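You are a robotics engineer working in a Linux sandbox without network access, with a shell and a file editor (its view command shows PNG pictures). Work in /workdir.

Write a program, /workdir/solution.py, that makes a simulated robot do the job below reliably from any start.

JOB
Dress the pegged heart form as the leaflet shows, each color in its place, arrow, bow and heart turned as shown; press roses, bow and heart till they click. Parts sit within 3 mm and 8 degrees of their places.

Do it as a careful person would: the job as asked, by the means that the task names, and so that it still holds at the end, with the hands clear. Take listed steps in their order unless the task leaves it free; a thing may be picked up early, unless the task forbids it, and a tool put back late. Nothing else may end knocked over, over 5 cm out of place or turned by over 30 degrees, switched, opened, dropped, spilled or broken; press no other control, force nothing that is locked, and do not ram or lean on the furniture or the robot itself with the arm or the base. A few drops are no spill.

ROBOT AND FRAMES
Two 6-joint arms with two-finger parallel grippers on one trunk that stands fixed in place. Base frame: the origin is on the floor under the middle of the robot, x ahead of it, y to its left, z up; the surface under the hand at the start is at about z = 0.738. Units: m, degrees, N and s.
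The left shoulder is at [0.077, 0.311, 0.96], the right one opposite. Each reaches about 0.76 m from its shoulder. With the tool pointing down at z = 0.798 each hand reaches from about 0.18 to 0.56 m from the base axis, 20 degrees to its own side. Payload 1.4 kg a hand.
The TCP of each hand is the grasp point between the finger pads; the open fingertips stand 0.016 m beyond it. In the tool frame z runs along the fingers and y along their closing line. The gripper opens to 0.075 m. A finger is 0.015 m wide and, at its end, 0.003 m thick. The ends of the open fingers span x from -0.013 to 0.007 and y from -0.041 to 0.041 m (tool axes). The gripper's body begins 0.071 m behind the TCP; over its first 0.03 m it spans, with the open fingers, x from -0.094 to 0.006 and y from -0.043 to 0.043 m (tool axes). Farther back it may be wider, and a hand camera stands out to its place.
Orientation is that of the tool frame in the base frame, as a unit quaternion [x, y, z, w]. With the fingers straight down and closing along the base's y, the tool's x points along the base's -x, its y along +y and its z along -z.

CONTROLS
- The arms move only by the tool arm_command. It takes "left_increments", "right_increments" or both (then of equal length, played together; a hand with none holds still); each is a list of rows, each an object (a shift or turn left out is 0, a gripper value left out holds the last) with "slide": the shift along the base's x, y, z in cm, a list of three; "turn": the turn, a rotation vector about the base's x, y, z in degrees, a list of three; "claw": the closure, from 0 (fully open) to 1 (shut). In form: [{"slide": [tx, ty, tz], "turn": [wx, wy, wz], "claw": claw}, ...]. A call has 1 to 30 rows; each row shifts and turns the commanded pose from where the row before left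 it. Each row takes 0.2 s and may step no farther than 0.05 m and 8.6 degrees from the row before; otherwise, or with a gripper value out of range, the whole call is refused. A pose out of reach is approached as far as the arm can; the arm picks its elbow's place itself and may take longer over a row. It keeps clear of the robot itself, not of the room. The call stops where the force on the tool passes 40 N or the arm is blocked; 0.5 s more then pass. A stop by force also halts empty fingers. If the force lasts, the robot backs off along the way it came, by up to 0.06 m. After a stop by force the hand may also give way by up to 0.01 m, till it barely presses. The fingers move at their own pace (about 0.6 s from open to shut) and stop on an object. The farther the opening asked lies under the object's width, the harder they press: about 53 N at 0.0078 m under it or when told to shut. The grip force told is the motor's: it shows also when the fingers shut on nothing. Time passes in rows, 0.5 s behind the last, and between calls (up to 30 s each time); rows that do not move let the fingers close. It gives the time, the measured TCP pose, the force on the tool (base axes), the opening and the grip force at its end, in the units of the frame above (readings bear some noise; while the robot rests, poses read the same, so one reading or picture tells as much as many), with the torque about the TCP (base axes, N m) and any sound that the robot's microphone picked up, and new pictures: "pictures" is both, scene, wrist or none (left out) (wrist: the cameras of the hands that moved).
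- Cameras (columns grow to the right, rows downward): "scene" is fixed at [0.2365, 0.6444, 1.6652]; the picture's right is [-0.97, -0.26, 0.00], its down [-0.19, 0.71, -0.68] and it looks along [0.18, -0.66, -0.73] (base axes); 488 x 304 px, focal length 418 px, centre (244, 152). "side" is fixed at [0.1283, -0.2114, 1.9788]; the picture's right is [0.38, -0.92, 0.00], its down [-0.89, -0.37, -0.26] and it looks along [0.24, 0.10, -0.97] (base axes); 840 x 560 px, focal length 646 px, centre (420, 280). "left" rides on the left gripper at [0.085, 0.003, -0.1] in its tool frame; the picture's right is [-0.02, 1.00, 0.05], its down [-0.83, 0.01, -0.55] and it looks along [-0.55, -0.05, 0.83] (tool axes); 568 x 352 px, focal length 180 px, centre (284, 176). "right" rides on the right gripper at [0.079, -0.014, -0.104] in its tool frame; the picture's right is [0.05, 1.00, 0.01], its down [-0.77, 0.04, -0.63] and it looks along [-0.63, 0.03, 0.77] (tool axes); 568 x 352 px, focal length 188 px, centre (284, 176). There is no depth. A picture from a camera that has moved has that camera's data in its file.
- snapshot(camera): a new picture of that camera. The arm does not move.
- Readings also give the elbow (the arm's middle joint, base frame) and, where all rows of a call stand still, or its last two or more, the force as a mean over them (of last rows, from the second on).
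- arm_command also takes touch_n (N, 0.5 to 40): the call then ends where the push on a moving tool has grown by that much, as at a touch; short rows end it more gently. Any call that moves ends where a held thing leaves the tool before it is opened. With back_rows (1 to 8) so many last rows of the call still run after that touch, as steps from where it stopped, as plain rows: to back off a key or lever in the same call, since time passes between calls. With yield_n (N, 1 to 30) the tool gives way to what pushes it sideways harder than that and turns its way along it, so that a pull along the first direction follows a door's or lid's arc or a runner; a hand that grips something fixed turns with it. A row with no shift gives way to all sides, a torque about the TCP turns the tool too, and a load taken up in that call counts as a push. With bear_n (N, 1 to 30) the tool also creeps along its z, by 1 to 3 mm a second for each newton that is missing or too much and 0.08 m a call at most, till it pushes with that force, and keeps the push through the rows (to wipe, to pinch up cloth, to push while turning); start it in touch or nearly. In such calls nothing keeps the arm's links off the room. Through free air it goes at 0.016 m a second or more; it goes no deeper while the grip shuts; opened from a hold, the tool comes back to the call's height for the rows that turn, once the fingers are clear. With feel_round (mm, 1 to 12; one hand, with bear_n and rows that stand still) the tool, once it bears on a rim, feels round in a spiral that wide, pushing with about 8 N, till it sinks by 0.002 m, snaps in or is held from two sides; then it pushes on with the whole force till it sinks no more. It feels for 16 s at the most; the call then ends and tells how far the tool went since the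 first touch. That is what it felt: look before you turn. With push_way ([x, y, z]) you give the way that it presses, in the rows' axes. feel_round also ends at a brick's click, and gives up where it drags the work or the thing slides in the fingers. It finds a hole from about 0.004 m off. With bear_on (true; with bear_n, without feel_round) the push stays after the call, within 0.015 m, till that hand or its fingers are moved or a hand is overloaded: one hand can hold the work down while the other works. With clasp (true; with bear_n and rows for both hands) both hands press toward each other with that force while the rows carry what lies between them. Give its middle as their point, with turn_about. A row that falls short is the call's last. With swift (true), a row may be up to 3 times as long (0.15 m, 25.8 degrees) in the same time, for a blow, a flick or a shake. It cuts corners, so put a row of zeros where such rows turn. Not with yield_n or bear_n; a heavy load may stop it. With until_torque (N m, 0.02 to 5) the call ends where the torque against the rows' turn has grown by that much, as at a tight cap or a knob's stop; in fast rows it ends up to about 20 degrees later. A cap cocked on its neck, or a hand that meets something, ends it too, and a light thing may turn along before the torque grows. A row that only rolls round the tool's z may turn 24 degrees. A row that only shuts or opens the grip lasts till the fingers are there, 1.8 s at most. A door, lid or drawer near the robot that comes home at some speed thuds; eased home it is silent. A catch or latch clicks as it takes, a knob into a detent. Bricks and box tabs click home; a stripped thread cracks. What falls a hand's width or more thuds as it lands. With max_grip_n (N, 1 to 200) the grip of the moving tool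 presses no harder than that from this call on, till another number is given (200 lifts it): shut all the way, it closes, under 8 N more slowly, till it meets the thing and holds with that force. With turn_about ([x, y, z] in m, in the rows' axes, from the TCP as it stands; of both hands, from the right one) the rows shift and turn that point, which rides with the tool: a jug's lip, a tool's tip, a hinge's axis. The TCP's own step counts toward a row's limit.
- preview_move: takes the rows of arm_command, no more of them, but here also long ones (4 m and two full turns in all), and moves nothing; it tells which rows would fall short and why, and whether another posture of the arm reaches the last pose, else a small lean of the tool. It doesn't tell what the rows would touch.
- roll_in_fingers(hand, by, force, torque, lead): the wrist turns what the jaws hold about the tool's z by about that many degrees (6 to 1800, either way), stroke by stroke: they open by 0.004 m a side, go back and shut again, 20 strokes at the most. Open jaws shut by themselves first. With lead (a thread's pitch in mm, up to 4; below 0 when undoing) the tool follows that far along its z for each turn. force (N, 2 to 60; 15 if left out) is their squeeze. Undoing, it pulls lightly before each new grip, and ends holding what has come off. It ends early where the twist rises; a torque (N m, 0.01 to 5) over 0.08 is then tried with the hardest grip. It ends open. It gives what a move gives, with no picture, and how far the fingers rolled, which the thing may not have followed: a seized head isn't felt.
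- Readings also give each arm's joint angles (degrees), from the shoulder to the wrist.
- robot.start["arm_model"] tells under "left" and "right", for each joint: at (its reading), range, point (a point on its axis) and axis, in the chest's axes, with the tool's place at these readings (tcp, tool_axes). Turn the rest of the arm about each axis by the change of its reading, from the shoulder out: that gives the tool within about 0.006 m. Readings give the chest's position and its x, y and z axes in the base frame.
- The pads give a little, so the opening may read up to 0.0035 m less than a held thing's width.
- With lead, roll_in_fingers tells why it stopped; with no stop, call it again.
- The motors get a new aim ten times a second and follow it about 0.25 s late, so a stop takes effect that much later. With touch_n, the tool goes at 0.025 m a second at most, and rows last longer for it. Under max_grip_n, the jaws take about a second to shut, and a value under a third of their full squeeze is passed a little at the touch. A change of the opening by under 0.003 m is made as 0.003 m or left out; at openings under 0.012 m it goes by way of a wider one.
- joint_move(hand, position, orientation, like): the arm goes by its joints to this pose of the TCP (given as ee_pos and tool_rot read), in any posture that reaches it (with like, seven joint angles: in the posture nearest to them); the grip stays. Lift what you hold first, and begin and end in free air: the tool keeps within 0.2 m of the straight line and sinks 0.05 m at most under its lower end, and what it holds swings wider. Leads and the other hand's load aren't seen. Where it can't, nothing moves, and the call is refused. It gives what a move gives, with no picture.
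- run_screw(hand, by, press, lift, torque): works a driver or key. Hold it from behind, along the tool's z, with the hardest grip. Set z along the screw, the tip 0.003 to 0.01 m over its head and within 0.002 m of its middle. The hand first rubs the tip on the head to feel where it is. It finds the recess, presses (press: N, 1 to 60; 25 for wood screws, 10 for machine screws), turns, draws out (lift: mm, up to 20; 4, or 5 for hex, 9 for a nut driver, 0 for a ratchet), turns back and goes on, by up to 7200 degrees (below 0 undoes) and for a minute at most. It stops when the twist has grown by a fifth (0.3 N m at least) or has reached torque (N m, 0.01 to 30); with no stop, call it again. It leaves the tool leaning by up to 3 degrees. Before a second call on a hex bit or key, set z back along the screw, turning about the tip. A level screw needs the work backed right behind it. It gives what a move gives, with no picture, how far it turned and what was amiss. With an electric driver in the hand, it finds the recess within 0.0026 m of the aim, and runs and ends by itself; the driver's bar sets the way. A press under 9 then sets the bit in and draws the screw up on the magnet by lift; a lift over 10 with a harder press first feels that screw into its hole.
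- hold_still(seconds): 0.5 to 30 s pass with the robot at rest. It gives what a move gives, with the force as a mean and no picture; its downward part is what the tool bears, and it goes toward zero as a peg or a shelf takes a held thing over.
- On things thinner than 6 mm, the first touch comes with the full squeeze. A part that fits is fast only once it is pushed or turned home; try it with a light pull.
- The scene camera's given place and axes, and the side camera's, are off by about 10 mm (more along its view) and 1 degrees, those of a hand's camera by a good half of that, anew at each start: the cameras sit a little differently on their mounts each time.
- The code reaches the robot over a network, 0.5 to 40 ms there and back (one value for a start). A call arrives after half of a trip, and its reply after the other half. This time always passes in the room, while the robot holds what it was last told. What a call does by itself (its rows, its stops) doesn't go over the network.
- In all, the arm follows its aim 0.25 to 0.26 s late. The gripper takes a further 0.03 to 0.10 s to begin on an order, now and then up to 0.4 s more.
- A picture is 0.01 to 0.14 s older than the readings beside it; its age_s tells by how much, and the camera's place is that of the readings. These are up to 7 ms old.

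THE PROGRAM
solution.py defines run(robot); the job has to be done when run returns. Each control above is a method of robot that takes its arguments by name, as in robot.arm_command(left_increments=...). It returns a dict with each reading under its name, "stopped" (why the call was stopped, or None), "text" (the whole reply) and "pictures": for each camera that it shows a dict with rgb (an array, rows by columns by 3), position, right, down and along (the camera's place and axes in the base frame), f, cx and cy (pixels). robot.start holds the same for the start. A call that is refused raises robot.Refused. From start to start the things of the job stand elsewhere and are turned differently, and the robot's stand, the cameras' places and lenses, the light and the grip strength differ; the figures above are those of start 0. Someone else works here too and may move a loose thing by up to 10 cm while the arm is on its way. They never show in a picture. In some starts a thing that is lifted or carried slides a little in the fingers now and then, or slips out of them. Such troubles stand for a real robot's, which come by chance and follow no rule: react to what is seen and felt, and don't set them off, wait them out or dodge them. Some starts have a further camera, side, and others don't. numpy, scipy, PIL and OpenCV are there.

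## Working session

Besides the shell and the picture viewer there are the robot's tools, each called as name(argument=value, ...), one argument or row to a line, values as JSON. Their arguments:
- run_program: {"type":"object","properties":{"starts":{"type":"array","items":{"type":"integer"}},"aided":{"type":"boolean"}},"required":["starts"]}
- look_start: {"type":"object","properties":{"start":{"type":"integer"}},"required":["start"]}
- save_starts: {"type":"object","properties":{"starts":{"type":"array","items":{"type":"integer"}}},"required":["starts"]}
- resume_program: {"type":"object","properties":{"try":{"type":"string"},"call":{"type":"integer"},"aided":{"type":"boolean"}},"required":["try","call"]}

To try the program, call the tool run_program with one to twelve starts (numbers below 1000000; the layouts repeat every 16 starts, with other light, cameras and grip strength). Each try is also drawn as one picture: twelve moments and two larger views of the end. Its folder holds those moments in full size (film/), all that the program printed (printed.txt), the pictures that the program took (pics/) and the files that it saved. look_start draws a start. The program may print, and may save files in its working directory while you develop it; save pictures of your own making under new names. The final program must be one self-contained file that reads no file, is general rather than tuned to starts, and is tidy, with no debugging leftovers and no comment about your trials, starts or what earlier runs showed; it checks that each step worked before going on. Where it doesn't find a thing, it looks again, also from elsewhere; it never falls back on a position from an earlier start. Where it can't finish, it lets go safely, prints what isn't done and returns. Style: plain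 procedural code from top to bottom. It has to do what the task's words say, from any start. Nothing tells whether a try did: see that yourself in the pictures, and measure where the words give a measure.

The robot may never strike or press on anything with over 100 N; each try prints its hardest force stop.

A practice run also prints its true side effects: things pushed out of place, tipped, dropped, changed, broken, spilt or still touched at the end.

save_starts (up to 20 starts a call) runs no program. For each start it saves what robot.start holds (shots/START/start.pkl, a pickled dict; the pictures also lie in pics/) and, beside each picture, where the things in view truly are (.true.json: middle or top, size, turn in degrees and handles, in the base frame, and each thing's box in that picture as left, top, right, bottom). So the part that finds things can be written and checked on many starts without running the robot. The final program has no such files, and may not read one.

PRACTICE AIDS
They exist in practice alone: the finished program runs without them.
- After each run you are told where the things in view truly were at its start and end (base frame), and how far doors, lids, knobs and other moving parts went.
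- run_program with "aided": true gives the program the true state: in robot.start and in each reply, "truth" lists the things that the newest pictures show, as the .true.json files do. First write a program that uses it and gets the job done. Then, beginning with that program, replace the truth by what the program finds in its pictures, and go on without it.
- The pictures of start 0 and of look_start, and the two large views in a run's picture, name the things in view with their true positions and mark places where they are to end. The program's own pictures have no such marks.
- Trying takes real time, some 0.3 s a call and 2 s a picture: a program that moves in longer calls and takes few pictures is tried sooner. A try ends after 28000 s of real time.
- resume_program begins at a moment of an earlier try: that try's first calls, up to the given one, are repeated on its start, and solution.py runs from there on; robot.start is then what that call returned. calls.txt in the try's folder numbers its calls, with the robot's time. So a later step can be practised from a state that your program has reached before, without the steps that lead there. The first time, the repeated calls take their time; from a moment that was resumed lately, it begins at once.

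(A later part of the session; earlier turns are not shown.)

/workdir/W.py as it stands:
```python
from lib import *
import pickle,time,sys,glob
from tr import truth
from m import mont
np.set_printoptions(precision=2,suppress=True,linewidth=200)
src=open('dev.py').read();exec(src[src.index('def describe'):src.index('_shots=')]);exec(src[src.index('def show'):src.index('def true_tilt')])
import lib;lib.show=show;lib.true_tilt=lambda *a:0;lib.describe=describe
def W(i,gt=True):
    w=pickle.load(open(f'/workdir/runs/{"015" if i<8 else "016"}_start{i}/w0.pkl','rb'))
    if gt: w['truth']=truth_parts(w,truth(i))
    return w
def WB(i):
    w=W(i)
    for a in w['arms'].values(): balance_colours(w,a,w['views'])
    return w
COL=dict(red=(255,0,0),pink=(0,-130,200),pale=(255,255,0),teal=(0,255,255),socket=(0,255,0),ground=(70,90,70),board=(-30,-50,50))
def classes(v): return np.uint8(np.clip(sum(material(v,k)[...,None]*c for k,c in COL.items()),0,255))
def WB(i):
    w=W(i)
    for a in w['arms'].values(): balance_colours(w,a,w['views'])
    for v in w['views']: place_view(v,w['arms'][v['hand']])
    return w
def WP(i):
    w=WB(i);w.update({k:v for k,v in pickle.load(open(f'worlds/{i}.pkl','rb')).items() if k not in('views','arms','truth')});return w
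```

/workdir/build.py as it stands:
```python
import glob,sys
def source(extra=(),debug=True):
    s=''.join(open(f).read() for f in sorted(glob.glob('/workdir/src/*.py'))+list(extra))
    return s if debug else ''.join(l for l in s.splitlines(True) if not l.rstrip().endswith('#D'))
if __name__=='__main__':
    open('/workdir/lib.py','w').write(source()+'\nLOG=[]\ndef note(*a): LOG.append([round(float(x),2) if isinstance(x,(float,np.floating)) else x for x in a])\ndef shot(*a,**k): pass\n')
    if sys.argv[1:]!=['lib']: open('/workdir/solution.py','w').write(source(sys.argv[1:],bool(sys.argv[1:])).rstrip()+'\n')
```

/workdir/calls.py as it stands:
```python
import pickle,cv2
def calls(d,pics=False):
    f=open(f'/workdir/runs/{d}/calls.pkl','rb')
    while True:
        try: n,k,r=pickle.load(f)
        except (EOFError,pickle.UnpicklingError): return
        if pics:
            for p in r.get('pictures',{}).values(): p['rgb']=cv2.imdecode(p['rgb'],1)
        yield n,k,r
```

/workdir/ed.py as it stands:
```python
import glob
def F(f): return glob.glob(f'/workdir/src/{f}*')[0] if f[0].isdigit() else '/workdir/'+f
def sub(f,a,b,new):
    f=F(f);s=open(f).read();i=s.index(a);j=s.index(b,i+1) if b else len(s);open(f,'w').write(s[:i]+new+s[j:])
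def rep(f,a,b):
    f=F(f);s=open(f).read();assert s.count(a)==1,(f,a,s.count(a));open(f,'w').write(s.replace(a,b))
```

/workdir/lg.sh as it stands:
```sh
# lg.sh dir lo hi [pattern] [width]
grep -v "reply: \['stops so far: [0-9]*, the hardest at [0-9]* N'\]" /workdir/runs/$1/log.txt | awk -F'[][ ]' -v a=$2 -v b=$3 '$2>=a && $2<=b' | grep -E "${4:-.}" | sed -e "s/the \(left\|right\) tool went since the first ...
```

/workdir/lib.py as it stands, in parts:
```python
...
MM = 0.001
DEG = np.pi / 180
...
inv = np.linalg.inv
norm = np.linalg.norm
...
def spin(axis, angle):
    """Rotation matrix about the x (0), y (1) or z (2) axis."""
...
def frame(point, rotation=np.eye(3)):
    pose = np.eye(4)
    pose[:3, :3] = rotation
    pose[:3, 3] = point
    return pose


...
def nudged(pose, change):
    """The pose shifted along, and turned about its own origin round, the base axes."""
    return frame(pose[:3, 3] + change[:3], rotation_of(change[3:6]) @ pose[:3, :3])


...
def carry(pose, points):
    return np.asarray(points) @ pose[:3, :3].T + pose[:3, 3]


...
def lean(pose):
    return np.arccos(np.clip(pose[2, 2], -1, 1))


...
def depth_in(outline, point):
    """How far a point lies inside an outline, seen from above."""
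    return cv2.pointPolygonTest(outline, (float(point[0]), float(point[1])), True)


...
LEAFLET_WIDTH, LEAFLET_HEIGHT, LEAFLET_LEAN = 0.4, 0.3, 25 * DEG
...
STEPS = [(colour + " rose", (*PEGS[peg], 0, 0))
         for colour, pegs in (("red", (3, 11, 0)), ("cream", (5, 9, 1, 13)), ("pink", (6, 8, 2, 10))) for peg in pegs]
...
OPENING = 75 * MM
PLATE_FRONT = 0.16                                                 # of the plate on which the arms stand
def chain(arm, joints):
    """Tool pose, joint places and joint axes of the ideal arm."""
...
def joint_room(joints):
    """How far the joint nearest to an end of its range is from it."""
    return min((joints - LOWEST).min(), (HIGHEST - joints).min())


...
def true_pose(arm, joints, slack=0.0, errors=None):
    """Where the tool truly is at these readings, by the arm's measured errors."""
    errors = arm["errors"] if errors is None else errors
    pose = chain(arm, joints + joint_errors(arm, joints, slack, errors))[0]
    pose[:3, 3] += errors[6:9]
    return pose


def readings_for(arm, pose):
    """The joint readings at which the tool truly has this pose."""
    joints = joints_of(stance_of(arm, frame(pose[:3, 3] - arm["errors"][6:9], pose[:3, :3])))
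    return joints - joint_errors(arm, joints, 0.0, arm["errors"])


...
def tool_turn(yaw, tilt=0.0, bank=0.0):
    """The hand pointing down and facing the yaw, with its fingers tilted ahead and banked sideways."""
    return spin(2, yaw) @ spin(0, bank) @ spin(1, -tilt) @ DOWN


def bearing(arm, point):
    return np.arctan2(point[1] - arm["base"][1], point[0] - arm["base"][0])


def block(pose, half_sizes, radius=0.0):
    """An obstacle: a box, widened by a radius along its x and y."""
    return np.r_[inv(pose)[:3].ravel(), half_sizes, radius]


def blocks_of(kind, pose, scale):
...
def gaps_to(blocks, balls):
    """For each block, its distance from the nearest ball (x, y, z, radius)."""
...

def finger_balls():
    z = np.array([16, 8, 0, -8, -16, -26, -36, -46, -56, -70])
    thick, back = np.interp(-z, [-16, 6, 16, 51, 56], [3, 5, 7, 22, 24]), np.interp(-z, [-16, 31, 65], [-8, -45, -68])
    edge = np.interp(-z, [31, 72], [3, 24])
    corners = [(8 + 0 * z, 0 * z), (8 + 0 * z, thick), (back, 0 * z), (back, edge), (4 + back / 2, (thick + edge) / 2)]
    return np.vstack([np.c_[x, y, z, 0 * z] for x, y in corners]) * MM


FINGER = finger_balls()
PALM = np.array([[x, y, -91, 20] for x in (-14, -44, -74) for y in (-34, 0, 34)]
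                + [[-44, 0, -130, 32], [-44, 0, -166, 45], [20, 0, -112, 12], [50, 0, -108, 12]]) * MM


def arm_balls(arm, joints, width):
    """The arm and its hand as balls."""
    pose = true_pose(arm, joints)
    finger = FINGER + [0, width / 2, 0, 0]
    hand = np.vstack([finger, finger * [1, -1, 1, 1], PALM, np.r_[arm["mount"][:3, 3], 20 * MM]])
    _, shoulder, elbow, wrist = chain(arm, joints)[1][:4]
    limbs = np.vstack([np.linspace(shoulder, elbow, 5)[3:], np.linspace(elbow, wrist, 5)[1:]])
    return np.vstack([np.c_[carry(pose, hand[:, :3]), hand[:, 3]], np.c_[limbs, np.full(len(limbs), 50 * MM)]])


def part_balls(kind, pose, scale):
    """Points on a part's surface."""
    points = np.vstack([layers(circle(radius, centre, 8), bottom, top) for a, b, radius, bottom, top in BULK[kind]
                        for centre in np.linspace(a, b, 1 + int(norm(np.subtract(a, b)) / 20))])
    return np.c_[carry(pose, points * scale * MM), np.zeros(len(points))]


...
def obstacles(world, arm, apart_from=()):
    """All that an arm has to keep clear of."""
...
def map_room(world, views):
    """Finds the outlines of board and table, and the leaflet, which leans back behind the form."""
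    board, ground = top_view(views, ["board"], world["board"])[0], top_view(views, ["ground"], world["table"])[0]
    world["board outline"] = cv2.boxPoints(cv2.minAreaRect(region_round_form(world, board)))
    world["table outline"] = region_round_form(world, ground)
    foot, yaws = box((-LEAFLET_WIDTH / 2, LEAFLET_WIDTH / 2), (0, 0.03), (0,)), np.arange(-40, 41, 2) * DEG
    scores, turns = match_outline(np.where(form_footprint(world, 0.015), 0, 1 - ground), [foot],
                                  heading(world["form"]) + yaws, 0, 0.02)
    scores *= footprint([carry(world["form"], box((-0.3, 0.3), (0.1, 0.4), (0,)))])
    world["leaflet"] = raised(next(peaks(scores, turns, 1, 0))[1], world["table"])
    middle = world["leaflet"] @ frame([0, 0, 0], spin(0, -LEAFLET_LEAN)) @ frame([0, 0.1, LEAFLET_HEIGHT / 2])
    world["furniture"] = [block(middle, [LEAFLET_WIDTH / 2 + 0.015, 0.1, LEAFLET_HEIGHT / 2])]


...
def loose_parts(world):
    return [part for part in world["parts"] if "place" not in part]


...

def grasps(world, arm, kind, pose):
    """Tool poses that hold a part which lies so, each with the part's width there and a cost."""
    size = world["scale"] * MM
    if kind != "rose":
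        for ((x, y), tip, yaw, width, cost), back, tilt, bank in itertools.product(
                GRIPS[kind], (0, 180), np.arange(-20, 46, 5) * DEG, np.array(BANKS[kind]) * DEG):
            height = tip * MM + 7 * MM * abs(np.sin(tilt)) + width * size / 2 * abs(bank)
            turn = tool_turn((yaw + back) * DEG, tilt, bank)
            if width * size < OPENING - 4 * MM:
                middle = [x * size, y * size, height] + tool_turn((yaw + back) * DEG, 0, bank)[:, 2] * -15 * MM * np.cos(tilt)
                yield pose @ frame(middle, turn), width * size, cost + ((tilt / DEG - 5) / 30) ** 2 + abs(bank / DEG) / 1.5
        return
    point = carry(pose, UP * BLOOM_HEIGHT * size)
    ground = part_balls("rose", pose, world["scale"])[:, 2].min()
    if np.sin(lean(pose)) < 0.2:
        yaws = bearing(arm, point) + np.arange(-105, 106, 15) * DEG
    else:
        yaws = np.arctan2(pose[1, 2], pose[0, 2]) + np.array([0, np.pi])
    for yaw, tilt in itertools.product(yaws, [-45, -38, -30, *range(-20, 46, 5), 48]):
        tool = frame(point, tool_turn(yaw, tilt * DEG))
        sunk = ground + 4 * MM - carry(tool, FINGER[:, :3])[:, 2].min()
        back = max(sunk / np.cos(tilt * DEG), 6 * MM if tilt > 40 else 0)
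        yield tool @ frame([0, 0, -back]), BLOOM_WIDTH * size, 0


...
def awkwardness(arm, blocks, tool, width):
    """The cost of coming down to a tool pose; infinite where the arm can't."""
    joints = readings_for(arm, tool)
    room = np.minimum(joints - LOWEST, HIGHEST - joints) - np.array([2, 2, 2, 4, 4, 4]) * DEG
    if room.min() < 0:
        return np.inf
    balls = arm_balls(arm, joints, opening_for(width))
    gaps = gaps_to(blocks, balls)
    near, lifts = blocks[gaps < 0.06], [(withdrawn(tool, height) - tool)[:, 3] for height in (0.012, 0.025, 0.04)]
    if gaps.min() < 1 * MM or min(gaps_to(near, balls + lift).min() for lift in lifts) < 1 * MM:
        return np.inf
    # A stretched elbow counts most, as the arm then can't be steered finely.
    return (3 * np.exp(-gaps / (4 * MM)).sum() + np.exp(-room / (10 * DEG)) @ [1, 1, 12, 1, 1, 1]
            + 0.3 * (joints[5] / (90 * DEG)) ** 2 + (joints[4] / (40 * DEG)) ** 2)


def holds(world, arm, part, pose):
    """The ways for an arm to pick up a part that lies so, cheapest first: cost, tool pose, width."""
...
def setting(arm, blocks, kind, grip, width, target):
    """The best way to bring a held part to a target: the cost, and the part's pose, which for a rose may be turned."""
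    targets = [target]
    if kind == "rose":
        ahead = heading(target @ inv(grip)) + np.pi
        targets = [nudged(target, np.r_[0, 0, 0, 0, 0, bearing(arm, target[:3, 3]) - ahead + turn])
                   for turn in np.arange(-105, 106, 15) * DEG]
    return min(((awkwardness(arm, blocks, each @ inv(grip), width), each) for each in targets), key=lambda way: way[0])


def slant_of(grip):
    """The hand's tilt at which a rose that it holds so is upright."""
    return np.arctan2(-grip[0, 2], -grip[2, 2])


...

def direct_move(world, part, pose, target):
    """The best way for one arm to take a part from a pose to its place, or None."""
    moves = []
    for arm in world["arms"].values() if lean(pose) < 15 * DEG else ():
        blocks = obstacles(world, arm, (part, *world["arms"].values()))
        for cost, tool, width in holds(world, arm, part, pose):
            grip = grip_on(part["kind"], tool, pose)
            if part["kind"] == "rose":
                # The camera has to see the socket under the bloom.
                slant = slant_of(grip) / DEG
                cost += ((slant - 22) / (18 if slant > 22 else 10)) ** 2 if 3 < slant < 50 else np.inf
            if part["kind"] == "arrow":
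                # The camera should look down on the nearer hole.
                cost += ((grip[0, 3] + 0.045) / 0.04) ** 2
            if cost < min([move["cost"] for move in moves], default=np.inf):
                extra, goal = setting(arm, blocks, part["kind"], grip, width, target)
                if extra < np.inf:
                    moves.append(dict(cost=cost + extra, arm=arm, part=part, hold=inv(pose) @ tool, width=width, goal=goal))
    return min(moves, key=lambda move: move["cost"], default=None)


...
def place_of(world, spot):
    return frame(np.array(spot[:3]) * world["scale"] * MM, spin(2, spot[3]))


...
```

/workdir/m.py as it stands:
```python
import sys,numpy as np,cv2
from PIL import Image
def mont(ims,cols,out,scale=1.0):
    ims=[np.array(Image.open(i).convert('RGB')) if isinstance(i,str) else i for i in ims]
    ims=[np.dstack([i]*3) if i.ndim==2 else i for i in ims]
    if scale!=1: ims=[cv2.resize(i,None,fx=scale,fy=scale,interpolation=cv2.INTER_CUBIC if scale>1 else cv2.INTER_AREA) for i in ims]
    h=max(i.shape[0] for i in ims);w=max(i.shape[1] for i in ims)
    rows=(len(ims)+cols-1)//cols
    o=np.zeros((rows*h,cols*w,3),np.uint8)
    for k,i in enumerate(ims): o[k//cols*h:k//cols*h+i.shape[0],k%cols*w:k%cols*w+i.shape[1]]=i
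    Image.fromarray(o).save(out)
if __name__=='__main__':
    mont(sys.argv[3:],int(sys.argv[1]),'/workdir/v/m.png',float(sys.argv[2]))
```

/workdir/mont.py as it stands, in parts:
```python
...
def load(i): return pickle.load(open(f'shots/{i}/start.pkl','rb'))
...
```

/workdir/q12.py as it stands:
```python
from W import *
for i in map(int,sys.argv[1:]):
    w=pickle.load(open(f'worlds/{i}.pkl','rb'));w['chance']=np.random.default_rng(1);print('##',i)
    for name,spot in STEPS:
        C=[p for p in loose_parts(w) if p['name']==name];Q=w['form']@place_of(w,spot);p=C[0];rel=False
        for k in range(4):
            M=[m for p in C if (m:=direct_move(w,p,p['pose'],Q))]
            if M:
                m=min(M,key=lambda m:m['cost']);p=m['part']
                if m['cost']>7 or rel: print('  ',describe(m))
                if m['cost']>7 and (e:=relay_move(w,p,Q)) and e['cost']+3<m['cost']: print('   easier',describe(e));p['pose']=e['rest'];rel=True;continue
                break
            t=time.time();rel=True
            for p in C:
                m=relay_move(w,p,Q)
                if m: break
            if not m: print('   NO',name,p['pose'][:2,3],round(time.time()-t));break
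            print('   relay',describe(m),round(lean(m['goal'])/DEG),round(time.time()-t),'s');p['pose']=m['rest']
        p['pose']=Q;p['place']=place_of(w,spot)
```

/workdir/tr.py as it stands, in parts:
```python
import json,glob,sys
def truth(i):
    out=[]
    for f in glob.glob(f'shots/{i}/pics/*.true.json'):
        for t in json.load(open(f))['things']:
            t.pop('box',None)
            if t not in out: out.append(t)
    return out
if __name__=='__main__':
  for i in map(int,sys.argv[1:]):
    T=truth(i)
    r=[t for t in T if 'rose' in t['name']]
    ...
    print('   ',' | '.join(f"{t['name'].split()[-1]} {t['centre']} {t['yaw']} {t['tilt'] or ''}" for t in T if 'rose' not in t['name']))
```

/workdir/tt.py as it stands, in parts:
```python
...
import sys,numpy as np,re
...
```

View /workdir/v/m.png

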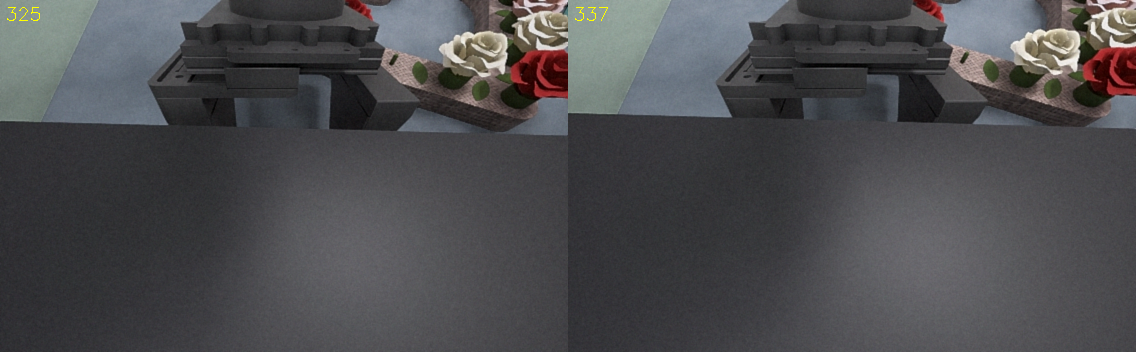

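```bash
cd /workdir && cat q33.py; cat e31.py; ls worlds; ./lg.sh 021_start10 466 480 '.' 170; python3 tt.py 021_start10 form 460 545 | head -12
```

```text
from W import *
import re
w,O=pickle.load(open('runs/023_start8/prev.pkl','rb'));D=[]
for h,A,B,wd,t in O:
    m=re.search(r"short: row 3 \(row 3: the arm would meet the robot's body; short by ([\d.]+) m and ([\d.]+)",t)
    if m or 'every row' in t:
        s=float(m.group(1)) if m else 0
        a=w['arms'][h];T=frame([s,0,0])@B;pl=obstacles(w,a)[1:2];j=readings_for(a,T)
        g=[np.array([gaps_to(pl,b[None])[0] for b in arm_balls(a,j,x)])/MM for x in (wd,.075)]
        D.append((h,T,wd,g[0],g[1],s,A[0,3]-B[0,3]))
if __name__=='__main__':
  for wd in(.075,.055,.03):
    for k in(3,4): print(wd,k,np.percentile([d[k].min() for d in D if d[2]==wd],[0,5,25,50,75,95,100]))
  rows=sorted([(round(np.degrees(np.arctan2(-d[1][1,0],-d[1][0,0]))),round(np.degrees(np.arcsin(-d[1][2,0]))),round(d[1][2,3]*1000),round(d[3][:100].min()),round(d[3][100:].min()),d[3][100:].argmin(),d[0][0]) for d in D if d[2]==.055])
  print('; '.join(' '.join(map(str,r)) for r in rows))

def run(robot):
    import re
    world = dict(arms={name: new_arm(robot, name) for name in ("left", "right")}, furniture=[], parts=[], table=0.5)
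    ch = np.random.default_rng(0); out = []; t0 = _time.time()
    while len(out) < 500 and _time.time() - t0 < 420:
        arm = world["arms"][ch.choice(["left", "right"])]; plate = obstacles(world, arm)[1:2]
        p = np.array([0.3, ch.uniform(-.42, .42), ch.uniform(.765, .84)])
        R = tool_turn(bearing(arm, p - [.08, 0, 0]) + ch.uniform(-105, 105) * DEG, ch.uniform(-45, 48) * DEG); w = ch.choice([.075, .055, .03])
        def gap(x): return gaps_to(plate, arm_balls(arm, readings_for(arm, frame([x, *p[1:]], R)), w))[0]
        xs = np.arange(.4, .1, -.005); g = np.array([gap(x) for x in xs])
        if g[0] < .05 or g.min() > -.015: continue
        a, b = xs[np.argmax(g < .05)], xs[np.argmax(g < -.015)]
        if min(joint_room(readings_for(arm, frame([x, *p[1:]], R))) for x in (a, b)) < 3 * DEG: continue
        way = [chain(arm, arm["aim"])[0], frame([a, p[1], .93], R), frame([a, *p[1:]], R), frame([b, *p[1:]], R)]
        rows = [dict(slide=(s[:3] * 100).tolist(), turn=(s[3:] / DEG).tolist(), claw=float(1 - w / OPENING)) for s in (between(u, v) for u, v in zip(way, way[1:]))]
        try: r = robot.preview_move(**{arm["name"] + "_increments": rows})
        except robot.Refused as e: continue
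        out.append((arm["name"], way[2], way[3], w, r["text"]))
    for a in world["arms"].values(): a.update(robot=None, picture=None)
    _pk.dump((world, out), open("prev.pkl", "wb")); print(len(out))
0.pkl
1.pkl
10.pkl
11.pkl
12.pkl
13.pkl
14.pkl
15.pkl
2.pkl
3.pkl
4.pkl
5.pkl
6.pkl
7.pkl
8.pkl
9.pkl
[466 989] rose [(0, np.float64(0.0)), (30, np.float64(-0.25)), (62, np.float64(-0.15)), (105, np.float64(-0.25)), (148, np.float64(-0.15)), (180, np.float64(-0.15)), (0, 
[466 989] found cream rose [18.5 -3.75 74.73] 0 0 -1.0
[466 989] rose [(0, np.float64(0.8)), (30, np.float64(0.8)), (62, np.float64(0.98)), (105, np.float64(0.67)), (148, np.float64(0.53)), (180, np.float64(0.42)), (62, np.fl
[466 989] found cream rose [58.44 -7.28 74.84] 156 62 1.067
[466 989] pinkness 0.0007
[466 989] rose [(0, np.float64(0.0)), (30, np.float64(-0.25)), (62, np.float64(-0.15)), (105, np.float64(-0.25)), (148, np.float64(-0.15)), (180, np.float64(-0.15)), (0, 
[466 989] found cream rose [ 54.5 -38.5 73.86] 0 0 -1.0
[466 989] rose [(0, np.float64(0.28)), (30, np.float64(0.05)), (62, np.float64(0.16)), (105, np.float64(0.03)), (148, np.float64(0.12)), (180, np.float64(0.13)), (0, np.f
[466 989] found cream rose [39.67 -5.17 76.65] 0 0 0.6527
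[466 989] pinkness 0.3823
[466 989] ===== pink rose [39.67 -5.17] R tilt20>20 roll-29>-29 =3.3
[470 1001] sight [2.24 1.58 0.22] 0.2505 [-1.76 2.01 0.15 1.37] 0.3636
[471 1003] sight [1.08 1.43 0.63] 0.403 [0.63 2.92 0.92 0.89] 0.3519
[472 1005] sight [-0.37 -0.43 -0.52] 0.3709 [-0.02 -0.29 -0.78 -0.96] 0.25
[472 1005] down [-0.65 -4.62 -1.67 -0.53 0.4 -0.51]
[473 1006] steered 1 [0. 0.56 0. 0.15 0.27 0. ]
[474 1008] grip [ 0.69 -2.47 0.37] 1.0149 [-2.05 1.1 -0.13 0. 0.02 -0. ] 0.2794 slide 2.0665 0.0389 true tilt 0 yaw 156.0 mine 0.0
[477 1013] grip [ 0.62 -1.52 0.31] 0.8595 [-0.92 -0.39 0.87 0. 0.02 0. ] 0.2857 slide 0.3341 0.0387 true tilt 3 yaw 156.0 mine 2.6
[477 1013] form [-1.69 14.34 4.24 0.17 -0.35 0.97] 0.1289
[477 1013] MISHAP the form is not where it was
[480 1019] grip [ 0.62 -1.52 0.31] 0.8576 [-0.89 0.09 1.14 0. 0. 0. ] 0.3043 slide 0.4015 0.0386 true tilt 3 yaw 154.0 mine 2.5
460 pegged heart form [374.0, -182.0, 758.0] -67.0 0 [0.744, 0.772]
474 pegged heart form [374.0, -180.0, 758.0] -66.0 0 [0.744, 0.772]
475 pegged heart form [371.0, -173.0, 781.0] -67.0 2 [0.762, 0.8]
476 pegged heart form [369.0, -170.0, 779.0] -67.0 3 [0.757, 0.801]
477 pegged heart form [340.0, -169.0, 788.0] -66.0 3 [0.765, 0.81]
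478 pegged heart form [337.0, -164.0, 815.0] -66.0 4 [0.789, 0.841]
479 pegged heart form [336.0, -161.0, 814.0] -66.0 5 [0.785, 0.842]
480 pegged heart form [367.0, -172.0, 781.0] -68.0 4 [0.754, 0.807]
481 pegged heart form [364.0, -176.0, 759.0] -69.0 0 [0.743, 0.775]
482 pegged heart form [364.0, -176.0, 758.0] -69.0 0 [0.744, 0.772]
```

```bash
cd /workdir && ./lg.sh 021_start10 280 470 'mounted|form again|felt|LOWERED' 120; ./lg.sh 021_start10 401 401 'found|pinkness' 120; python3 - <<'X'
from W import *
w=pickle.load(open('runs/021_start10/w466.pkl','rb'))
for p in w['parts']: print(p['name'],p['pose'][:3,3]*100,round(lean(p['pose'])/DEG),'place' in p)
X
```

```text
[282 585] mounted pink rose 1 [] 0.8867
[316 635] felt [ 0.85 0.2 -4.31] 1
[319 639] mounted pink rose 1 [] 0.8877
[401 806] form again 0.2644 [-0.49 0.16 0. 0. 0. -0. ]
[401 806] mounted red rose 4 [] 0.9078
[401 806] mounted red rose 4 [] 0.9037
[401 806] mounted red rose 4 [] 0.9506
[401 806] mounted cream rose 4 [] 0.9516
[401 806] mounted cream rose 4 [] 0.9592
[401 806] mounted cream rose 4 [] 0.918
[401 806] mounted cream rose 4 [] 0.9224
[401 806] mounted pink rose 4 [] 0.7891
[401 806] mounted pink rose 4 [] 0.9007
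[401 806] mounted pink rose 4 [] 0.8215
[401 806] found arrow [ 34.12 -50.82 74.73] -172 0 0.6851
[401 806] found bow [ 44.64 -40.9 74.73] -104 0 0.6081
[401 806] found heart [ 31.74 -40. 74.73] -121 0 0.6611
[401 806] found cream rose [17.19 -3.1 74.73] 0 0 0.6686
[401 806] pinkness 1.231
red rose [ 41.15 -28.48  76.65] 0 True
red rose [32.14 -7.47 76.65] 0 True
red rose [ 25.93 -22.57  76.65] 0 True
cream rose [ 27.95 -17.51  76.65] 0 True
cream rose [ 30.99 -24.59  76.65] 0 True
cream rose [41.75 -4.99 76.65] 0 True
cream rose [ 49.57 -23.23  76.65] 0 True
pink rose [ 49.1  -17.93  76.65] 0 True
pink rose [ 36.05 -26.61  76.65] 0 True
pink rose [45.27 -8.98 76.65] 0 True
arrow [ 34.12 -50.82  74.73] 0 False
bow [ 44.64 -40.9   74.73] 0 False
heart [ 31.74 -40.    74.73] 0 False
pink rose [39.67 -5.17 76.65] 0 False
```

```bash
cd /workdir && cp -r src src_v3 && cat > q41.py <<'X'
from q33 import *
n=len(FINGER)
def shy(a,b,c,d,e):
    f=a+b*(-FINGER[:,0]/MM-8).clip(0)
    return np.r_[f,f,[c]*6,[d]*3,c,c,e,e,e,[0]*6]
for P in((2,.25,14,20,14),(2,.2,14,20,14),(1,.25,12,20,12),(1,.25,10,20,8),(1,.25,6,20,4),(1,.25,6,20,14),(1,.25,14,20,4),(1,.25,14,14,14),(1,.3,14,14,14)):
    g=np.array([(d[4]-shy(*P)).min() for d in D]);print(P,np.percentile(g,[0,5,25,50,75,90,95,99,100]))
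S=shy(2,.25,14,20,14);G={}
for d in D:
    k=(d[4]-S).argmin();k=k%n//10 if k<2*n else 10+k-2*n
    G.setdefault(k,[]).append((d[4]-S).min())
for k in sorted(G): print(k,len(G[k]),np.percentile(G[k],[0,25,50,75,100]))
X
python3 q41.py
```

```text
(2, 0.25, 14, 20, 14) [-33.97 -31.06 -15.11  -8.36  -4.53  -3.56  -2.77  -1.12  13.2 ]
(2, 0.2, 14, 20, 14) [-33.97 -31.06 -13.13  -7.23  -4.44  -3.39  -2.6   -0.05  13.2 ]
(1, 0.25, 12, 20, 12) [-31.97 -29.06 -13.58  -7.11  -3.43  -2.39  -1.25   0.43  14.2 ]
(1, 0.25, 10, 20, 8) [-28.09 -25.3  -12.62  -5.57  -3.18  -1.17   1.13   4.11  14.2 ]
(1, 0.25, 6, 20, 4) [-28.09 -21.55 -11.31  -4.96  -2.95   1.16   5.08   8.11  14.2 ]
(1, 0.25, 6, 20, 14) [-33.97 -31.06 -14.11  -7.38  -3.53  -2.72  -2.01  -0.2   14.2 ]
(1, 0.25, 14, 20, 4) [-28.09 -21.55 -11.35  -5.4   -3.14   1.16   5.08   8.11  14.2 ]
(1, 0.25, 14, 14, 14) [-33.97 -31.06 -13.6   -7.17  -3.54  -2.7   -1.96  -0.2   14.2 ]
(1, 0.3, 14, 14, 14) [-33.97 -31.06 -15.81  -8.39  -3.72  -2.77  -2.03  -0.2   14.2 ]
0 1 [-3.42 -3.42 -3.42 -3.42 -3.42]
1 94 [-9.17 -4.99 -4.29 -3.76 13.2 ]
3 65 [-17.87 -13.62 -10.6   -8.2   -2.87]
4 5 [-8.93 -8.44 -8.29 -5.59 -5.5 ]
10 4 [-9.59 -9.5  -9.46 -8.73 -6.62]
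12 7 [-11.11  -8.8   -6.05  -5.34  -3.83]
13 1 [-9.76 -9.76 -9.76 -9.76 -9.76]
16 2 [-20.89 -19.96 -19.03 -18.11 -17.18]
18 14 [-28.09 -15.72 -11.12  -8.69  -7.53]
23 121 [-33.97 -24.96 -16.19  -7.12   3.38]
```

```bash
cd /workdir && cat > q42.py <<'X'
from q33 import *
pl=obstacles(w,w['arms']['left'])[1]
def gap(P):
    l=np.abs(np.c_[P,np.ones(len(P))]@pl[:12].reshape(3,4).T)-pl[12:15]
    return norm(l.clip(0),axis=1)+l.max(1).clip(None,0)
ims=[]
def draw(f,tag,hands):
    u,v=np.meshgrid(np.arange(-150,150),np.arange(-150,150));P=f(u.ravel(),v.ravel())*MM
    G=np.sort([gap(carry(d[1],P)) for d in D if d[0] in hands],0)[1].reshape(300,300)
    a=w['arms'][hands[0]];B=arm_balls(a,a['joints'],.075);B[:,:3]=carry(inv(true_pose(a,a['joints'])),B[:,:3])
    M=(norm(P[:,None]-B[None,100:,:3],axis=2)-B[100:,3]).min(1).reshape(300,300)
    im=np.zeros((300,300,3),np.uint8);im[...,0]=(G>0)*150;im[...,1]=(M<0)*150;im[::50,:,2]=255;im[:,::50,2]=255
    cv2.putText(im,tag,(3,14),0,.5,(255,255,255));ims.append(im)
for h in(['left'],['right']):
    print(w['arms'][h[0]]['mount'][:3,3])
    draw(lambda u,v:np.c_[u,0*u,v-100],'y=0 '+h[0],h)
    for z in(-70,-100,-125): draw(lambda u,v:np.c_[u,v,0*u+z],f'z={z}',h)
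mont(ims,4,'v/m.png')
X
rm -f v/m.png; python3 q42.py
```

```text
[ 0.08  0.01 -0.1 ]
[ 0.08 -0.   -0.1 ]
```

View /workdir/v/m.png

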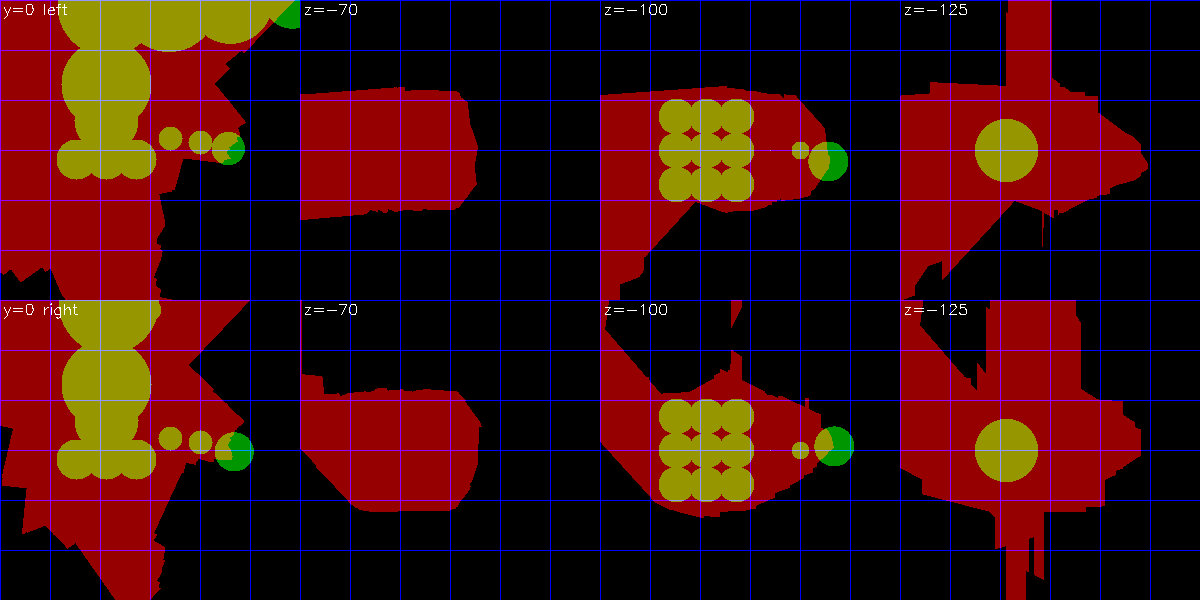

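```bash
cd /workdir && cat > q43.py <<'X'
from q33 import *
pl=obstacles(w,w['arms']['left'])[1]
T=np.array([d[1] for d in D])
def gap(B):
    P=np.einsum('nij,kj->nki',T[:,:3,:3],B[:,:3])+T[:,None,:3,3]
    l=np.abs(P@pl[:12].reshape(3,4)[:,:3].T+pl[:12].reshape(3,4)[:,3])-pl[12:15]
    return (norm(l.clip(0),axis=2)+l.max(2).clip(None,0)-B[:,3])/MM
x0=np.array([[8,40,10,3],[8,45,-20,4],[8,60,-60,4],[-45,42,-31,6],[-68,60,-68,8],[-14,34,-91,30],[-74,34,-91,32],[60,20,-100,14],[80,18,-125,14]],float)
def B(x): x=x.reshape(-1,4)*MM;return np.vstack([x,x*[1,-1,1,1]])
def res(x):
    g=gap(B(x)).min(1);return np.r_[np.where(g>0,2*g,g),(x-x0.ravel())*.1]
r=least_squares(res,x0.ravel(),loss='soft_l1');x=r.x.round();g=gap(B(x))
print(x.reshape(-1,4),np.percentile(g.min(1),[0,5,25,50,75,90,95,99,100]),np.bincount(g.argmin(1)%9))
X
python3 q43.py
```

```text
[[   1.   37.   14.    6.]
 [   3.   45.  -27.    8.]
 [   7.   62.  -57.   -1.]
 [ -35.   50.  -32.    6.]
 [ -77.   64.  -54.   -3.]
 [ -21.   34. -101.   26.]
 [ -91.   53.  -71.    8.]
 [  88.    2.  -95.    0.]
 [  97.   19. -127.   -1.]] [-15.01  -5.5   -1.96  -0.68   0.16   1.27   2.08   3.6   32.73] [30 60 73 25 16  6 27 28 49]
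```

```bash
cd /workdir && python3 - <<'X'
from ed import *
sub('25','def finger_balls','def part_balls','''def finger_balls():
    z = np.array([16, 8, 0, -8, -16, -26, -36, -46, -56, -70])
    thick, back = np.interp(-z, [-16, 6, 16, 51, 56], [3, 5, 7, 22, 24]), np.interp(-z, [-16, 31, 65], [-8, -45, -68])
    corners = [(8 + 0 * z, 0 * z), (8 + 0 * z, thick), (back, 0 * z), (back, thick), (4 + back / 2, thick)]
    return np.vstack([np.c_[x, y, z, 0 * z] for x, y in corners]) * MM


FINGER = finger_balls()
PALM = np.array([[x, y, -91, 20] for x in (-16, -46, -76) for y in (-36, 0, 36)]
                + [[-44, 0, -130, 32], [-44, 0, -166, 45], [20, 0, -112, 12], [45, 0, -108, 12]]
                + [[x, side * y, z, radius] for x, y, z, radius in ((-88, 50, -74, 8), (68, 8, -104, 14), (86, 9, -124, 10))
                   for side in (1, -1)]) * MM


def hand_balls(pose, width):
    finger = FINGER + [0, width / 2, 0, 0]
    hand = np.vstack([finger, finger * [1, -1, 1, 1], PALM])
    return np.c_[carry(pose, hand[:, :3]), hand[:, 3]]


def arm_balls(arm, joints, width):
    """The hand and its arm as balls."""
    _, shoulder, elbow, wrist = chain(arm, joints)[1][:4]
    limbs = np.vstack([np.linspace(shoulder, elbow, 5)[3:], np.linspace(elbow, wrist, 5)[1:]])
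    return np.vstack([hand_balls(true_pose(arm, joints), width), np.c_[limbs, [0.05] * 5 + [0.07]]])


''')
X
python3 build.py lib; cat > q43.py <<'X'
from q33 import *
pl=obstacles(w,w['arms']['left'])[1:2]
g=np.array([[gaps_to(pl,b[None])[0] for b in hand_balls(d[1],.075)] for d in D])/MM;n=len(FINGER);G={}
for r in g:
    k=r.argmin();G.setdefault(k%n//10 if k<2*n else 10+k-2*n,[]).append(r.min())
for k in sorted(G): print(k,len(G[k]),np.percentile(G[k],[0,25,50,75,95,100]))
print(np.percentile(g.min(1),[0,5,25,50,75,90,95,99]))
X
python3 q43.py
```

```text
0 3 [-5.3  -3.78 -2.26 -1.84 -1.5  -1.42]
1 150 [-7.13 -2.92 -2.19 -1.64 -0.2  15.28]
3 41 [-6.69 -2.63 -1.54  0.11  5.2   9.12]
4 12 [-5.75 -3.26 -2.14 -1.28 -0.5  -0.2 ]
15 1 [-5.89 -5.89 -5.89 -5.89 -5.89 -5.89]
16 1 [-3.41 -3.41 -3.41 -3.41 -3.41 -3.41]
18 2 [-10.51  -8.17  -5.83  -3.48  -1.61  -1.14]
23 18 [-0.59  1.97  2.78  3.37  4.87  5.11]
24 4 [1.22 2.8  3.33 3.62 4.32 4.5 ]
25 18 [-13.4   -7.44  -4.68  -0.41   8.49  32.61]
26 13 [-7.04 -2.89 -1.9   1.41  4.28  5.82]
27 28 [-12.69  -7.66  -3.24   1.41   5.39   5.91]
28 23 [-9.9  -8.23 -0.34  2.3   4.91  5.09]
[-13.4   -8.21  -3.4   -1.93  -0.46   2.56   4.29   6.99]
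```

```bash
cd /workdir && python3 - <<'X'
from ed import *
rep('25','((-88, 50, -74, 8), (68, 8, -104, 14), (86, 9, -124, 10))','((-88, 50, -74, 10), (68, 8, -104, 15), (86, 9, -124, 12))')
rep('60','''    if gaps.min() < 1 * MM or min(''','''    # The robot itself keeps the hand off its plate, as if the fingers were wide open.
    gaps[1] = min(gaps[1], gaps_to(blocks[1:2], hand_balls(chain(arm, joints)[0], OPENING))[0] - 1.5 * MM)
    if gaps.min() < 1 * MM or min(''')
rep('55','''frame([0, 0.1, LEAFLET_HEIGHT / 2])''','''frame([0, 0.09, LEAFLET_HEIGHT / 2])''')
X
python3 build.py lib; cat >> W.py <<'X'
def WW(i):
    w=pickle.load(open(f'/workdir/worlds/{i}.pkl','rb'));w['chance']=np.random.default_rng(1)
    middle = w["leaflet"] @ frame([0, 0, 0], spin(0, -LEAFLET_LEAN)) @ frame([0, 0.09, LEAFLET_HEIGHT / 2])
    w["furniture"] = [block(middle, [LEAFLET_WIDTH / 2 + 0.015, 0.1, LEAFLET_HEIGHT / 2])]
    w['first form']=w['form']
    for a in w['arms'].values(): a['failed']=[]
    return w
X
sed -i "s/w=pickle.load(open(f'worlds\/{i}.pkl','rb'));w\['chance'\]=np.random.default_rng(1)/w=WW(i)/" q12.py
(timeout 560 python3 q12.py 0 1 2 3 4 5 6 7 > o1.txt 2>&1 &) ; timeout 560 python3 q12.py 8 9 10 11 12 13 14 15 > o2.txt 2>&1; cat o1.txt o2.txt
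```

```text
## 0
## 1
   relay pink rose [63.74 10.6 ] L tilt48>42 roll-0>-1 =1.2 6 6 s
   pink rose [44.23  0.58] R tilt20>20 roll1>-43 =0.6
## 2
   relay cream rose [64.36  8.33] L tilt48>42 roll-26>-0 =2.9 6 7 s
   cream rose [ 43.12 -10.34] R tilt20>20 roll-2>-32 =0.9
## 3
   relay pink rose [39.1  36.22] L tilt48>-48 roll73>40 =5.9 84 16 s
   relay pink rose [35.76 22.29] R tilt48>-8 roll-3>21 =1.8 6 8 s
   pink rose [ 37.14 -11.3 ] L tilt20>20 roll2>16 =1.0
   heart [ 20.94 -34.68] R tilt-20>-20 roll44>-105 w45 x-0 bank0 =13.1
   easier heart [ 20.94 -34.68] R tilt-20>-20 roll15>2 w44 x6 bank0 =3.3
   heart [ 29.18 -46.03] R tilt-0>-0 roll84>-70 w44 x-6 bank0 =1.2
## 4
## 5
## 6
   arrow [ 62.1  -45.74] R tilt22>20 roll70>-84 w17 x-48 bank-9 =9.4
   bow [ 62.23 -29.78] R tilt24>24 roll64>63 w22 x-1 bank-15 =15.9
## 7
```

```bash
cd /workdir && (timeout 500 python3 -u q12.py 8 9 10 14 > o1.txt 2>&1 &) ; timeout 500 python3 -u q12.py 15 11 12 > o2.txt 2>&1; sleep 20; cat o1.txt o2.txt
```

```text
## 8
   relay red rose [19.09 27.25] L tilt-10>-4 roll11>2 =4.0 6 7 s
   red rose [41.61 35.54] L tilt25>25 roll2>1 =0.8
   bow [ 66.71 -15.57] R tilt23>23 roll-84>-73 w21 x1 bank20 =21.8
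   easier bow [ 66.71 -15.57] R tilt35>35 roll-7>-11 w70 x-0 bank0 =8.3
   bow [36.6  23.25] L tilt25>25 roll-25>-21 w21 x0 bank0 =3.8
## 9
## 10
   NO pink rose [ 0.17 -0.03] 0
## 14
## 15
   relay arrow [ 51.92 -60.03] R tilt28>30 roll-14>65 w16 x65 bank-0 =12.3 0 144 s
   arrow [ 57.19 -55.59] R tilt-10>-10 roll-114>-53 w16 x25 bank0 =9.7
## 11
   relay cream rose [25.9  27.41] L tilt-38>48 roll28>-100 =7.1 94 13 s
   relay cream rose [31.9  17.85] R tilt45>-11 roll12>90 =1.5 6 6 s
   cream rose [33.38  8.65] R tilt20>20 roll-0>14 =0.6
   bow [ 60.97 -35.44] R tilt35>35 roll79>67 w21 x-0 bank0 =13.8
   easier bow [ 60.97 -35.44] R tilt25>25 roll-1>-63 w69 x-0 bank0 =10.3
   bow [36.5  11.89] R tilt30>30 roll13>67 w21 x-0 bank0 =6.0
## 12
   relay red rose [42.83 14.81] L tilt48>-42 roll2>47 =5.4 90 13 s
   relay red rose [38.28 21.54] L tilt0>56 roll-96>2 =4.1 6 7 s
   red rose [49.95 14.82] L tilt45>45 roll2>2 =2.3
   relay cream rose [56.75  9.02] L tilt48>-8 roll1>-42 =2.7 6 10 s
   cream rose [32.39 -1.1 ] R tilt20>20 roll-0>31 =1.6
```

```bash
cd /workdir && cat > q44.py <<'X'
from W import *
w=WW(10);p=min(loose_parts(w),key=lambda p:p['pose'][0,3]);print(p['pose'][:3,3],w['table'])
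for a in w['arms'].values():
    B=obstacles(w,a,(p,*w['arms'].values()));print(a['name'])
    for sl in (-10,-15,-20,-25,-30,-38,-45):
        out=[]
        for yaw in (-30,-15,0,15,30):
            T=frame(p['pose'][:3,3]+[0,0,.027],tool_turn(yaw*DEG,sl*DEG))
            j=readings_for(a,T);gp=gaps_to(B,arm_balls(a,j,.056));out.append((round(joint_room(j)/DEG),round(gp.min()/MM),int(gp.argmin()),round(gaps_to(B[1:2],hand_balls(chain(a,j)[0],OPENING))[0]/MM)))
        print(sl,out)
X
python3 q44.py; ./lg.sh 021_start10 319 460 'reply' 200 | head
```

```text
[ 0.17 -0.03  0.75] 0.7383939743813493
left
-10 [(41, -17, 1, -27), (44, -6, 1, -13), (49, 1, 1, -3), (46, -6, 1, -7), (31, -17, 1, -22)]
-15 [(35, -13, 1, -23), (40, -4, 1, -10), (46, 4, 1, -1), (48, -4, 1, -5), (33, -13, 1, -18)]
-20 [(28, -11, 1, -19), (35, -4, 1, -8), (42, 4, 1, 1), (51, -4, 1, -3), (36, -11, 1, -16)]
-25 [(22, -9, 1, -17), (29, -2, 1, -6), (38, 5, 1, 2), (49, -2, 1, -2), (38, -9, 1, -14)]
-30 [(15, -7, 1, -14), (24, -1, 1, -4), (34, 5, 65, 3), (46, -1, 1, 0), (41, -7, 1, -11)]
-38 [(4, -4, 1, -10), (14, -5, 65, -1), (27, -3, 64, 5), (41, -1, 65, 3), (45, -4, 1, -8)]
-45 [(-9, -3, 1, -7), (5, -8, 65, 0), (20, -10, 66, 5), (36, -12, 66, 4), (45, -11, 66, -6)]
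right
-10 [(35, -17, 1, -15), (50, -6, 1, -7), (52, 1, 1, -7), (49, -6, 1, -6), (46, -17, 1, -18)]
-15 [(38, -13, 1, -11), (52, -4, 1, -3), (49, 4, 1, -3), (44, -4, 1, -2), (40, -13, 1, -14)]
-20 [(41, -11, 1, -9), (53, -4, 1, 0), (45, 4, 1, 0), (39, -4, 1, 0), (34, -11, 1, -11)]
-25 [(44, -9, 1, -6), (50, -2, 1, 2), (41, 5, 1, 2), (34, -2, 1, 2), (28, -9, 1, -9)]
-30 [(47, -7, 1, -4), (47, -1, 1, 3), (37, 5, 65, 4), (29, -1, 1, 3), (23, -7, 1, -6)]
-38 [(52, -4, 1, -3), (41, -5, 65, 6), (30, -3, 64, 10), (20, -1, 65, 4), (13, -4, 1, -6)]
-45 [(50, -3, 1, -1), (36, -7, 65, 7), (23, -9, 66, 13), (12, -12, 66, 5), (4, -11, 66, -4)]
[446 940] reply: ["left hand out of reach, approached as far as the arm can: row 2 (row 2: the arm would meet the robot's body; short by 0.007 m and 0.0 degrees)"]
```

```bash
cd /workdir && python3 - <<'X'
from ed import *
rep('60','''        yaws = bearing(arm, point) + np.arange(-105, 106, 15) * DEG
    else:''','''        yaws = yaws_at(arm, point)
    else:''')
rep('60','''def grasps(world''','''def yaws_at(arm, point):
    """The ways that the hand can face over a point."""
    return (np.round(bearing(arm, point) / (15 * DEG)) + np.arange(-7, 8)) * 15 * DEG


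def grasps(world''')
rep('60','''[-45, -38, -30, *range(-20, 46, 5), 48]):
        tool = frame(point, ''','''[-45, -38, *range(-30, 46, 5), 48]):
        tool = frame(point + [np.clip(PLATE_FRONT + 0.02 - point[0], 0, 4 * MM), 0, 0], ''')
rep('60','''bearing(arm, target[:3, 3]) - ahead + turn])
                   for turn in np.arange(-105, 106, 15) * DEG]''','''yaw - ahead]) for yaw in yaws_at(arm, target[:3, 3])]''')
sub('60','''            if part["kind"] == "rose":
                # The camera has''','''            if cost < min([move''','''            cost += blindness(part["kind"], grip)
''')
rep('60','''def direct_move(''','''def blindness(kind, grip):
    """The cost of a poor view: the camera has to see a rose's socket under the bloom, and the arrow's nearer hole."""
    slant = slant_of(grip) / DEG
    if kind == "rose":
        return ((slant - 22) / (18 if slant > 22 else 10)) ** 2 if 3 < slant < 50 else np.inf
    return ((grip[0, 3] + 0.045) / 0.04) ** 2 * (kind == "arrow")


def direct_move(''')
X
python3 build.py lib; cat > q45.py <<'X'
from W import *
def hardship(world,step):
    kind,target=step[0].split()[-1],world['form']@place_of(world,step[1])
    return min([cost+blindness(kind,inv(tool)@target) for arm in world['arms'].values() for cost,tool,_ in holds(world,arm,dict(kind=kind),target)],default=np.inf)
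if __name__=='__main__':
  for i in map(int,sys.argv[1:]):
    w=WW(i);t=time.time();print(i,np.array([hardship(w,s) for s in STEPS]).round(1),round(time.time()-t))
X
(python3 -u q45.py 0 1 2 3 4 5 6 7 > o1.txt 2>&1 &) ; python3 -u q45.py 8 9 10 11 12 13 14 15 > o2.txt 2>&1; sleep 5; cat o1.txt o2.txt
```

```text
0 [0.7 0.6 1.2 0.8 1.3 1.  0.6 1.1 1.1 0.9 0.8 0.4 2.2 0.1] 5
1 [0.4 0.4 0.7 0.6 1.1 0.6 0.4 0.9 1.1 0.5 0.6 0.3 3.9 0.1] 4
2 [0.5 0.5 1.2 0.8 0.9 0.8 0.6 1.1 1.  0.6 0.6 0.3 2.4 0.1] 4
3 [0.8 0.5 1.9 0.6 0.5 0.5 0.6 0.8 0.7 0.6 0.5 0.1 1.9 0. ] 6
4 [1.  0.7 1.2 0.9 1.3 0.9 0.8 1.2 1.1 1.2 0.9 0.5 1.9 0. ] 5
5 [0.7 0.6 1.  0.8 1.6 0.9 0.5 1.2 1.4 0.8 0.9 0.4 3.2 0.1] 4
6 [0.4 0.4 0.5 1.3 0.8 0.5 0.4 1.7 1.9 0.4 0.5 0.6 7.  0.4] 4
7 [0.5 0.5 1.  0.8 0.9 0.6 0.6 1.1 1.1 0.5 0.6 0.2 3.4 0.1] 4
8 [0.6 0.6 0.7 2.2 0.5 0.5 0.6 1.7 0.6 0.5 0.6 0.4 2.7 0.8] 4
9 [0.8 0.7 3.4 0.8 0.9 2.2 2.1 1.  0.9 1.3 1.2 0.3 1.9 0.1] 5
10 [0.7 0.7 1.3 0.9 0.8 1.4 0.9 1.2 1.  0.9 0.9 0.2 2.  0.1] 6
11 [0.5 0.5 0.8 0.9 1.3 0.7 0.5 1.3 1.5 0.6 0.7 0.3 4.5 0.2] 4
12 [0.8 0.7 2.1 1.  1.  1.6 1.6 1.1 1.1 1.  0.9 0.3 2.  0.1] 5
13 [2.7 0.9 inf 1.  1.1 6.3 2.  1.2 1.  inf 0.9 1.  1.9 0.3] 5
14 [0.8 0.6 1.  0.8 1.3 0.7 0.6 1.  1.  0.9 0.7 0.5 2.1 0. ] 5
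15 [0.5 0.5 1.  0.9 1.  0.6 0.6 1.2 1.2 0.6 0.7 0.2 3.6 0.2] 4
```

```bash
cd /workdir && cat > q46.py <<'X'
from q45 import *
for i in map(int,sys.argv[1:]):
    w=WW(i);F=w['form'];a=w['arms']['left']
    B=np.array(w['furniture']+[b for p in w['parts'] for b in blocks_of(p['kind'],p['pose'],w['scale'])])
    for ang in ((-45,0,45) if i==13 else (135,180,225)):
      for turn in (0,):
        G=nudged(F,np.r_[.035*np.cos(ang*DEG),.035*np.sin(ang*DEG),0,0,0,turn*DEG]);v=dict(w,form=G);b=part_balls('form',G,w['scale'])
        print(i,ang,turn,np.array([hardship(v,s) for s in STEPS]).round(1),'gap',round(gaps_to(B,b).min()/MM),'board',round(min(depth_in(w['board outline'],p) for p in b)/MM))
X
python3 -u q46.py 13 6; ls shots/13/pics
```

```text
13 -45 0 [1.7 0.8 3.  0.9 1.1 3.4 2.2 1.2 1.  2.4 0.9 0.6 1.9 0.2] gap 27 board -2
13 0 0 [1.7 0.7 1.9 0.9 1.1 2.3 2.1 1.1 0.9 2.3 0.9 0.6 1.9 0.1] gap 33 board -7
13 45 0 [2.1 0.9 3.  1.  1.1 2.1 1.7 1.1 0.9 2.7 1.6 0.8 1.8 0.2] gap 11 board 7
6 135 0 [0.4 0.8 0.5 1.  0.6 0.5 0.4 1.4 1.3 0.5 0.5 0.5 4.4 0.3] gap 2 board 24
6 180 0 [0.4 0.5 0.5 0.8 0.5 0.5 0.4 1.2 1.3 0.5 0.4 0.4 4.5 0.2] gap 18 board 8
6 225 0 [0.4 0.4 0.6 0.9 0.7 0.5 0.4 1.2 1.3 0.4 0.4 0.3 5.3 0.2] gap 12 board 13
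000_left.json
000_left.png
000_left.true.json
000_right.json
000_right.png
000_right.true.json
000_scene.json
000_scene.png
000_scene.true.json
000_side.json
000_side.png
000_side.true.json
```

look_start(
  start=13,
)

```text
t: 0.0
left_ee_pos: [0.3095, 0.3709, 0.9628]
left_tool_rot: [-0.005, 1.0, 0.003, -0.011]
left_ft_force: [-0.3, -0.2, 0.1]
left_torque: [0.01, -0.03, 0.01]
left_gripper_width: 0.0749
left_finger_force: 0.0
left_joint angles: [-13.4, 7.7, 0.0, 100.5, 72.9, 90.6, -12.7]
left_elbow: [0.1142, 0.3131, 1.222]
right_ee_pos: [0.3365, -0.379, 0.9637]
right_tool_rot: [-0.009, 1.0, 0.002, 0.001]
right_ft_force: [-0.1, 0.4, -0.6]
right_torque: [0.02, 0.0, 0.03]
right_gripper_width: 0.0749
right_finger_force: 0.0
right_joint angles: [-13.8, 12.6, 0.0, 94.2, 73.1, 89.7, -14.8]
right_elbow: [0.1349, -0.319, 1.218]
chest position: [0.0001, 0.0, 0.96]
chest axes: [[1.0, 0.0, 0.0], [0.0, 1.0, 0.0], [0.0, 0.0, 1.0]]
pictures: runs/024_start13/pics/000_scene.png, runs/024_start13/pics/000_right.png, runs/024_start13/pics/000_left.png, runs/024_start13/pics/000_side.png
```

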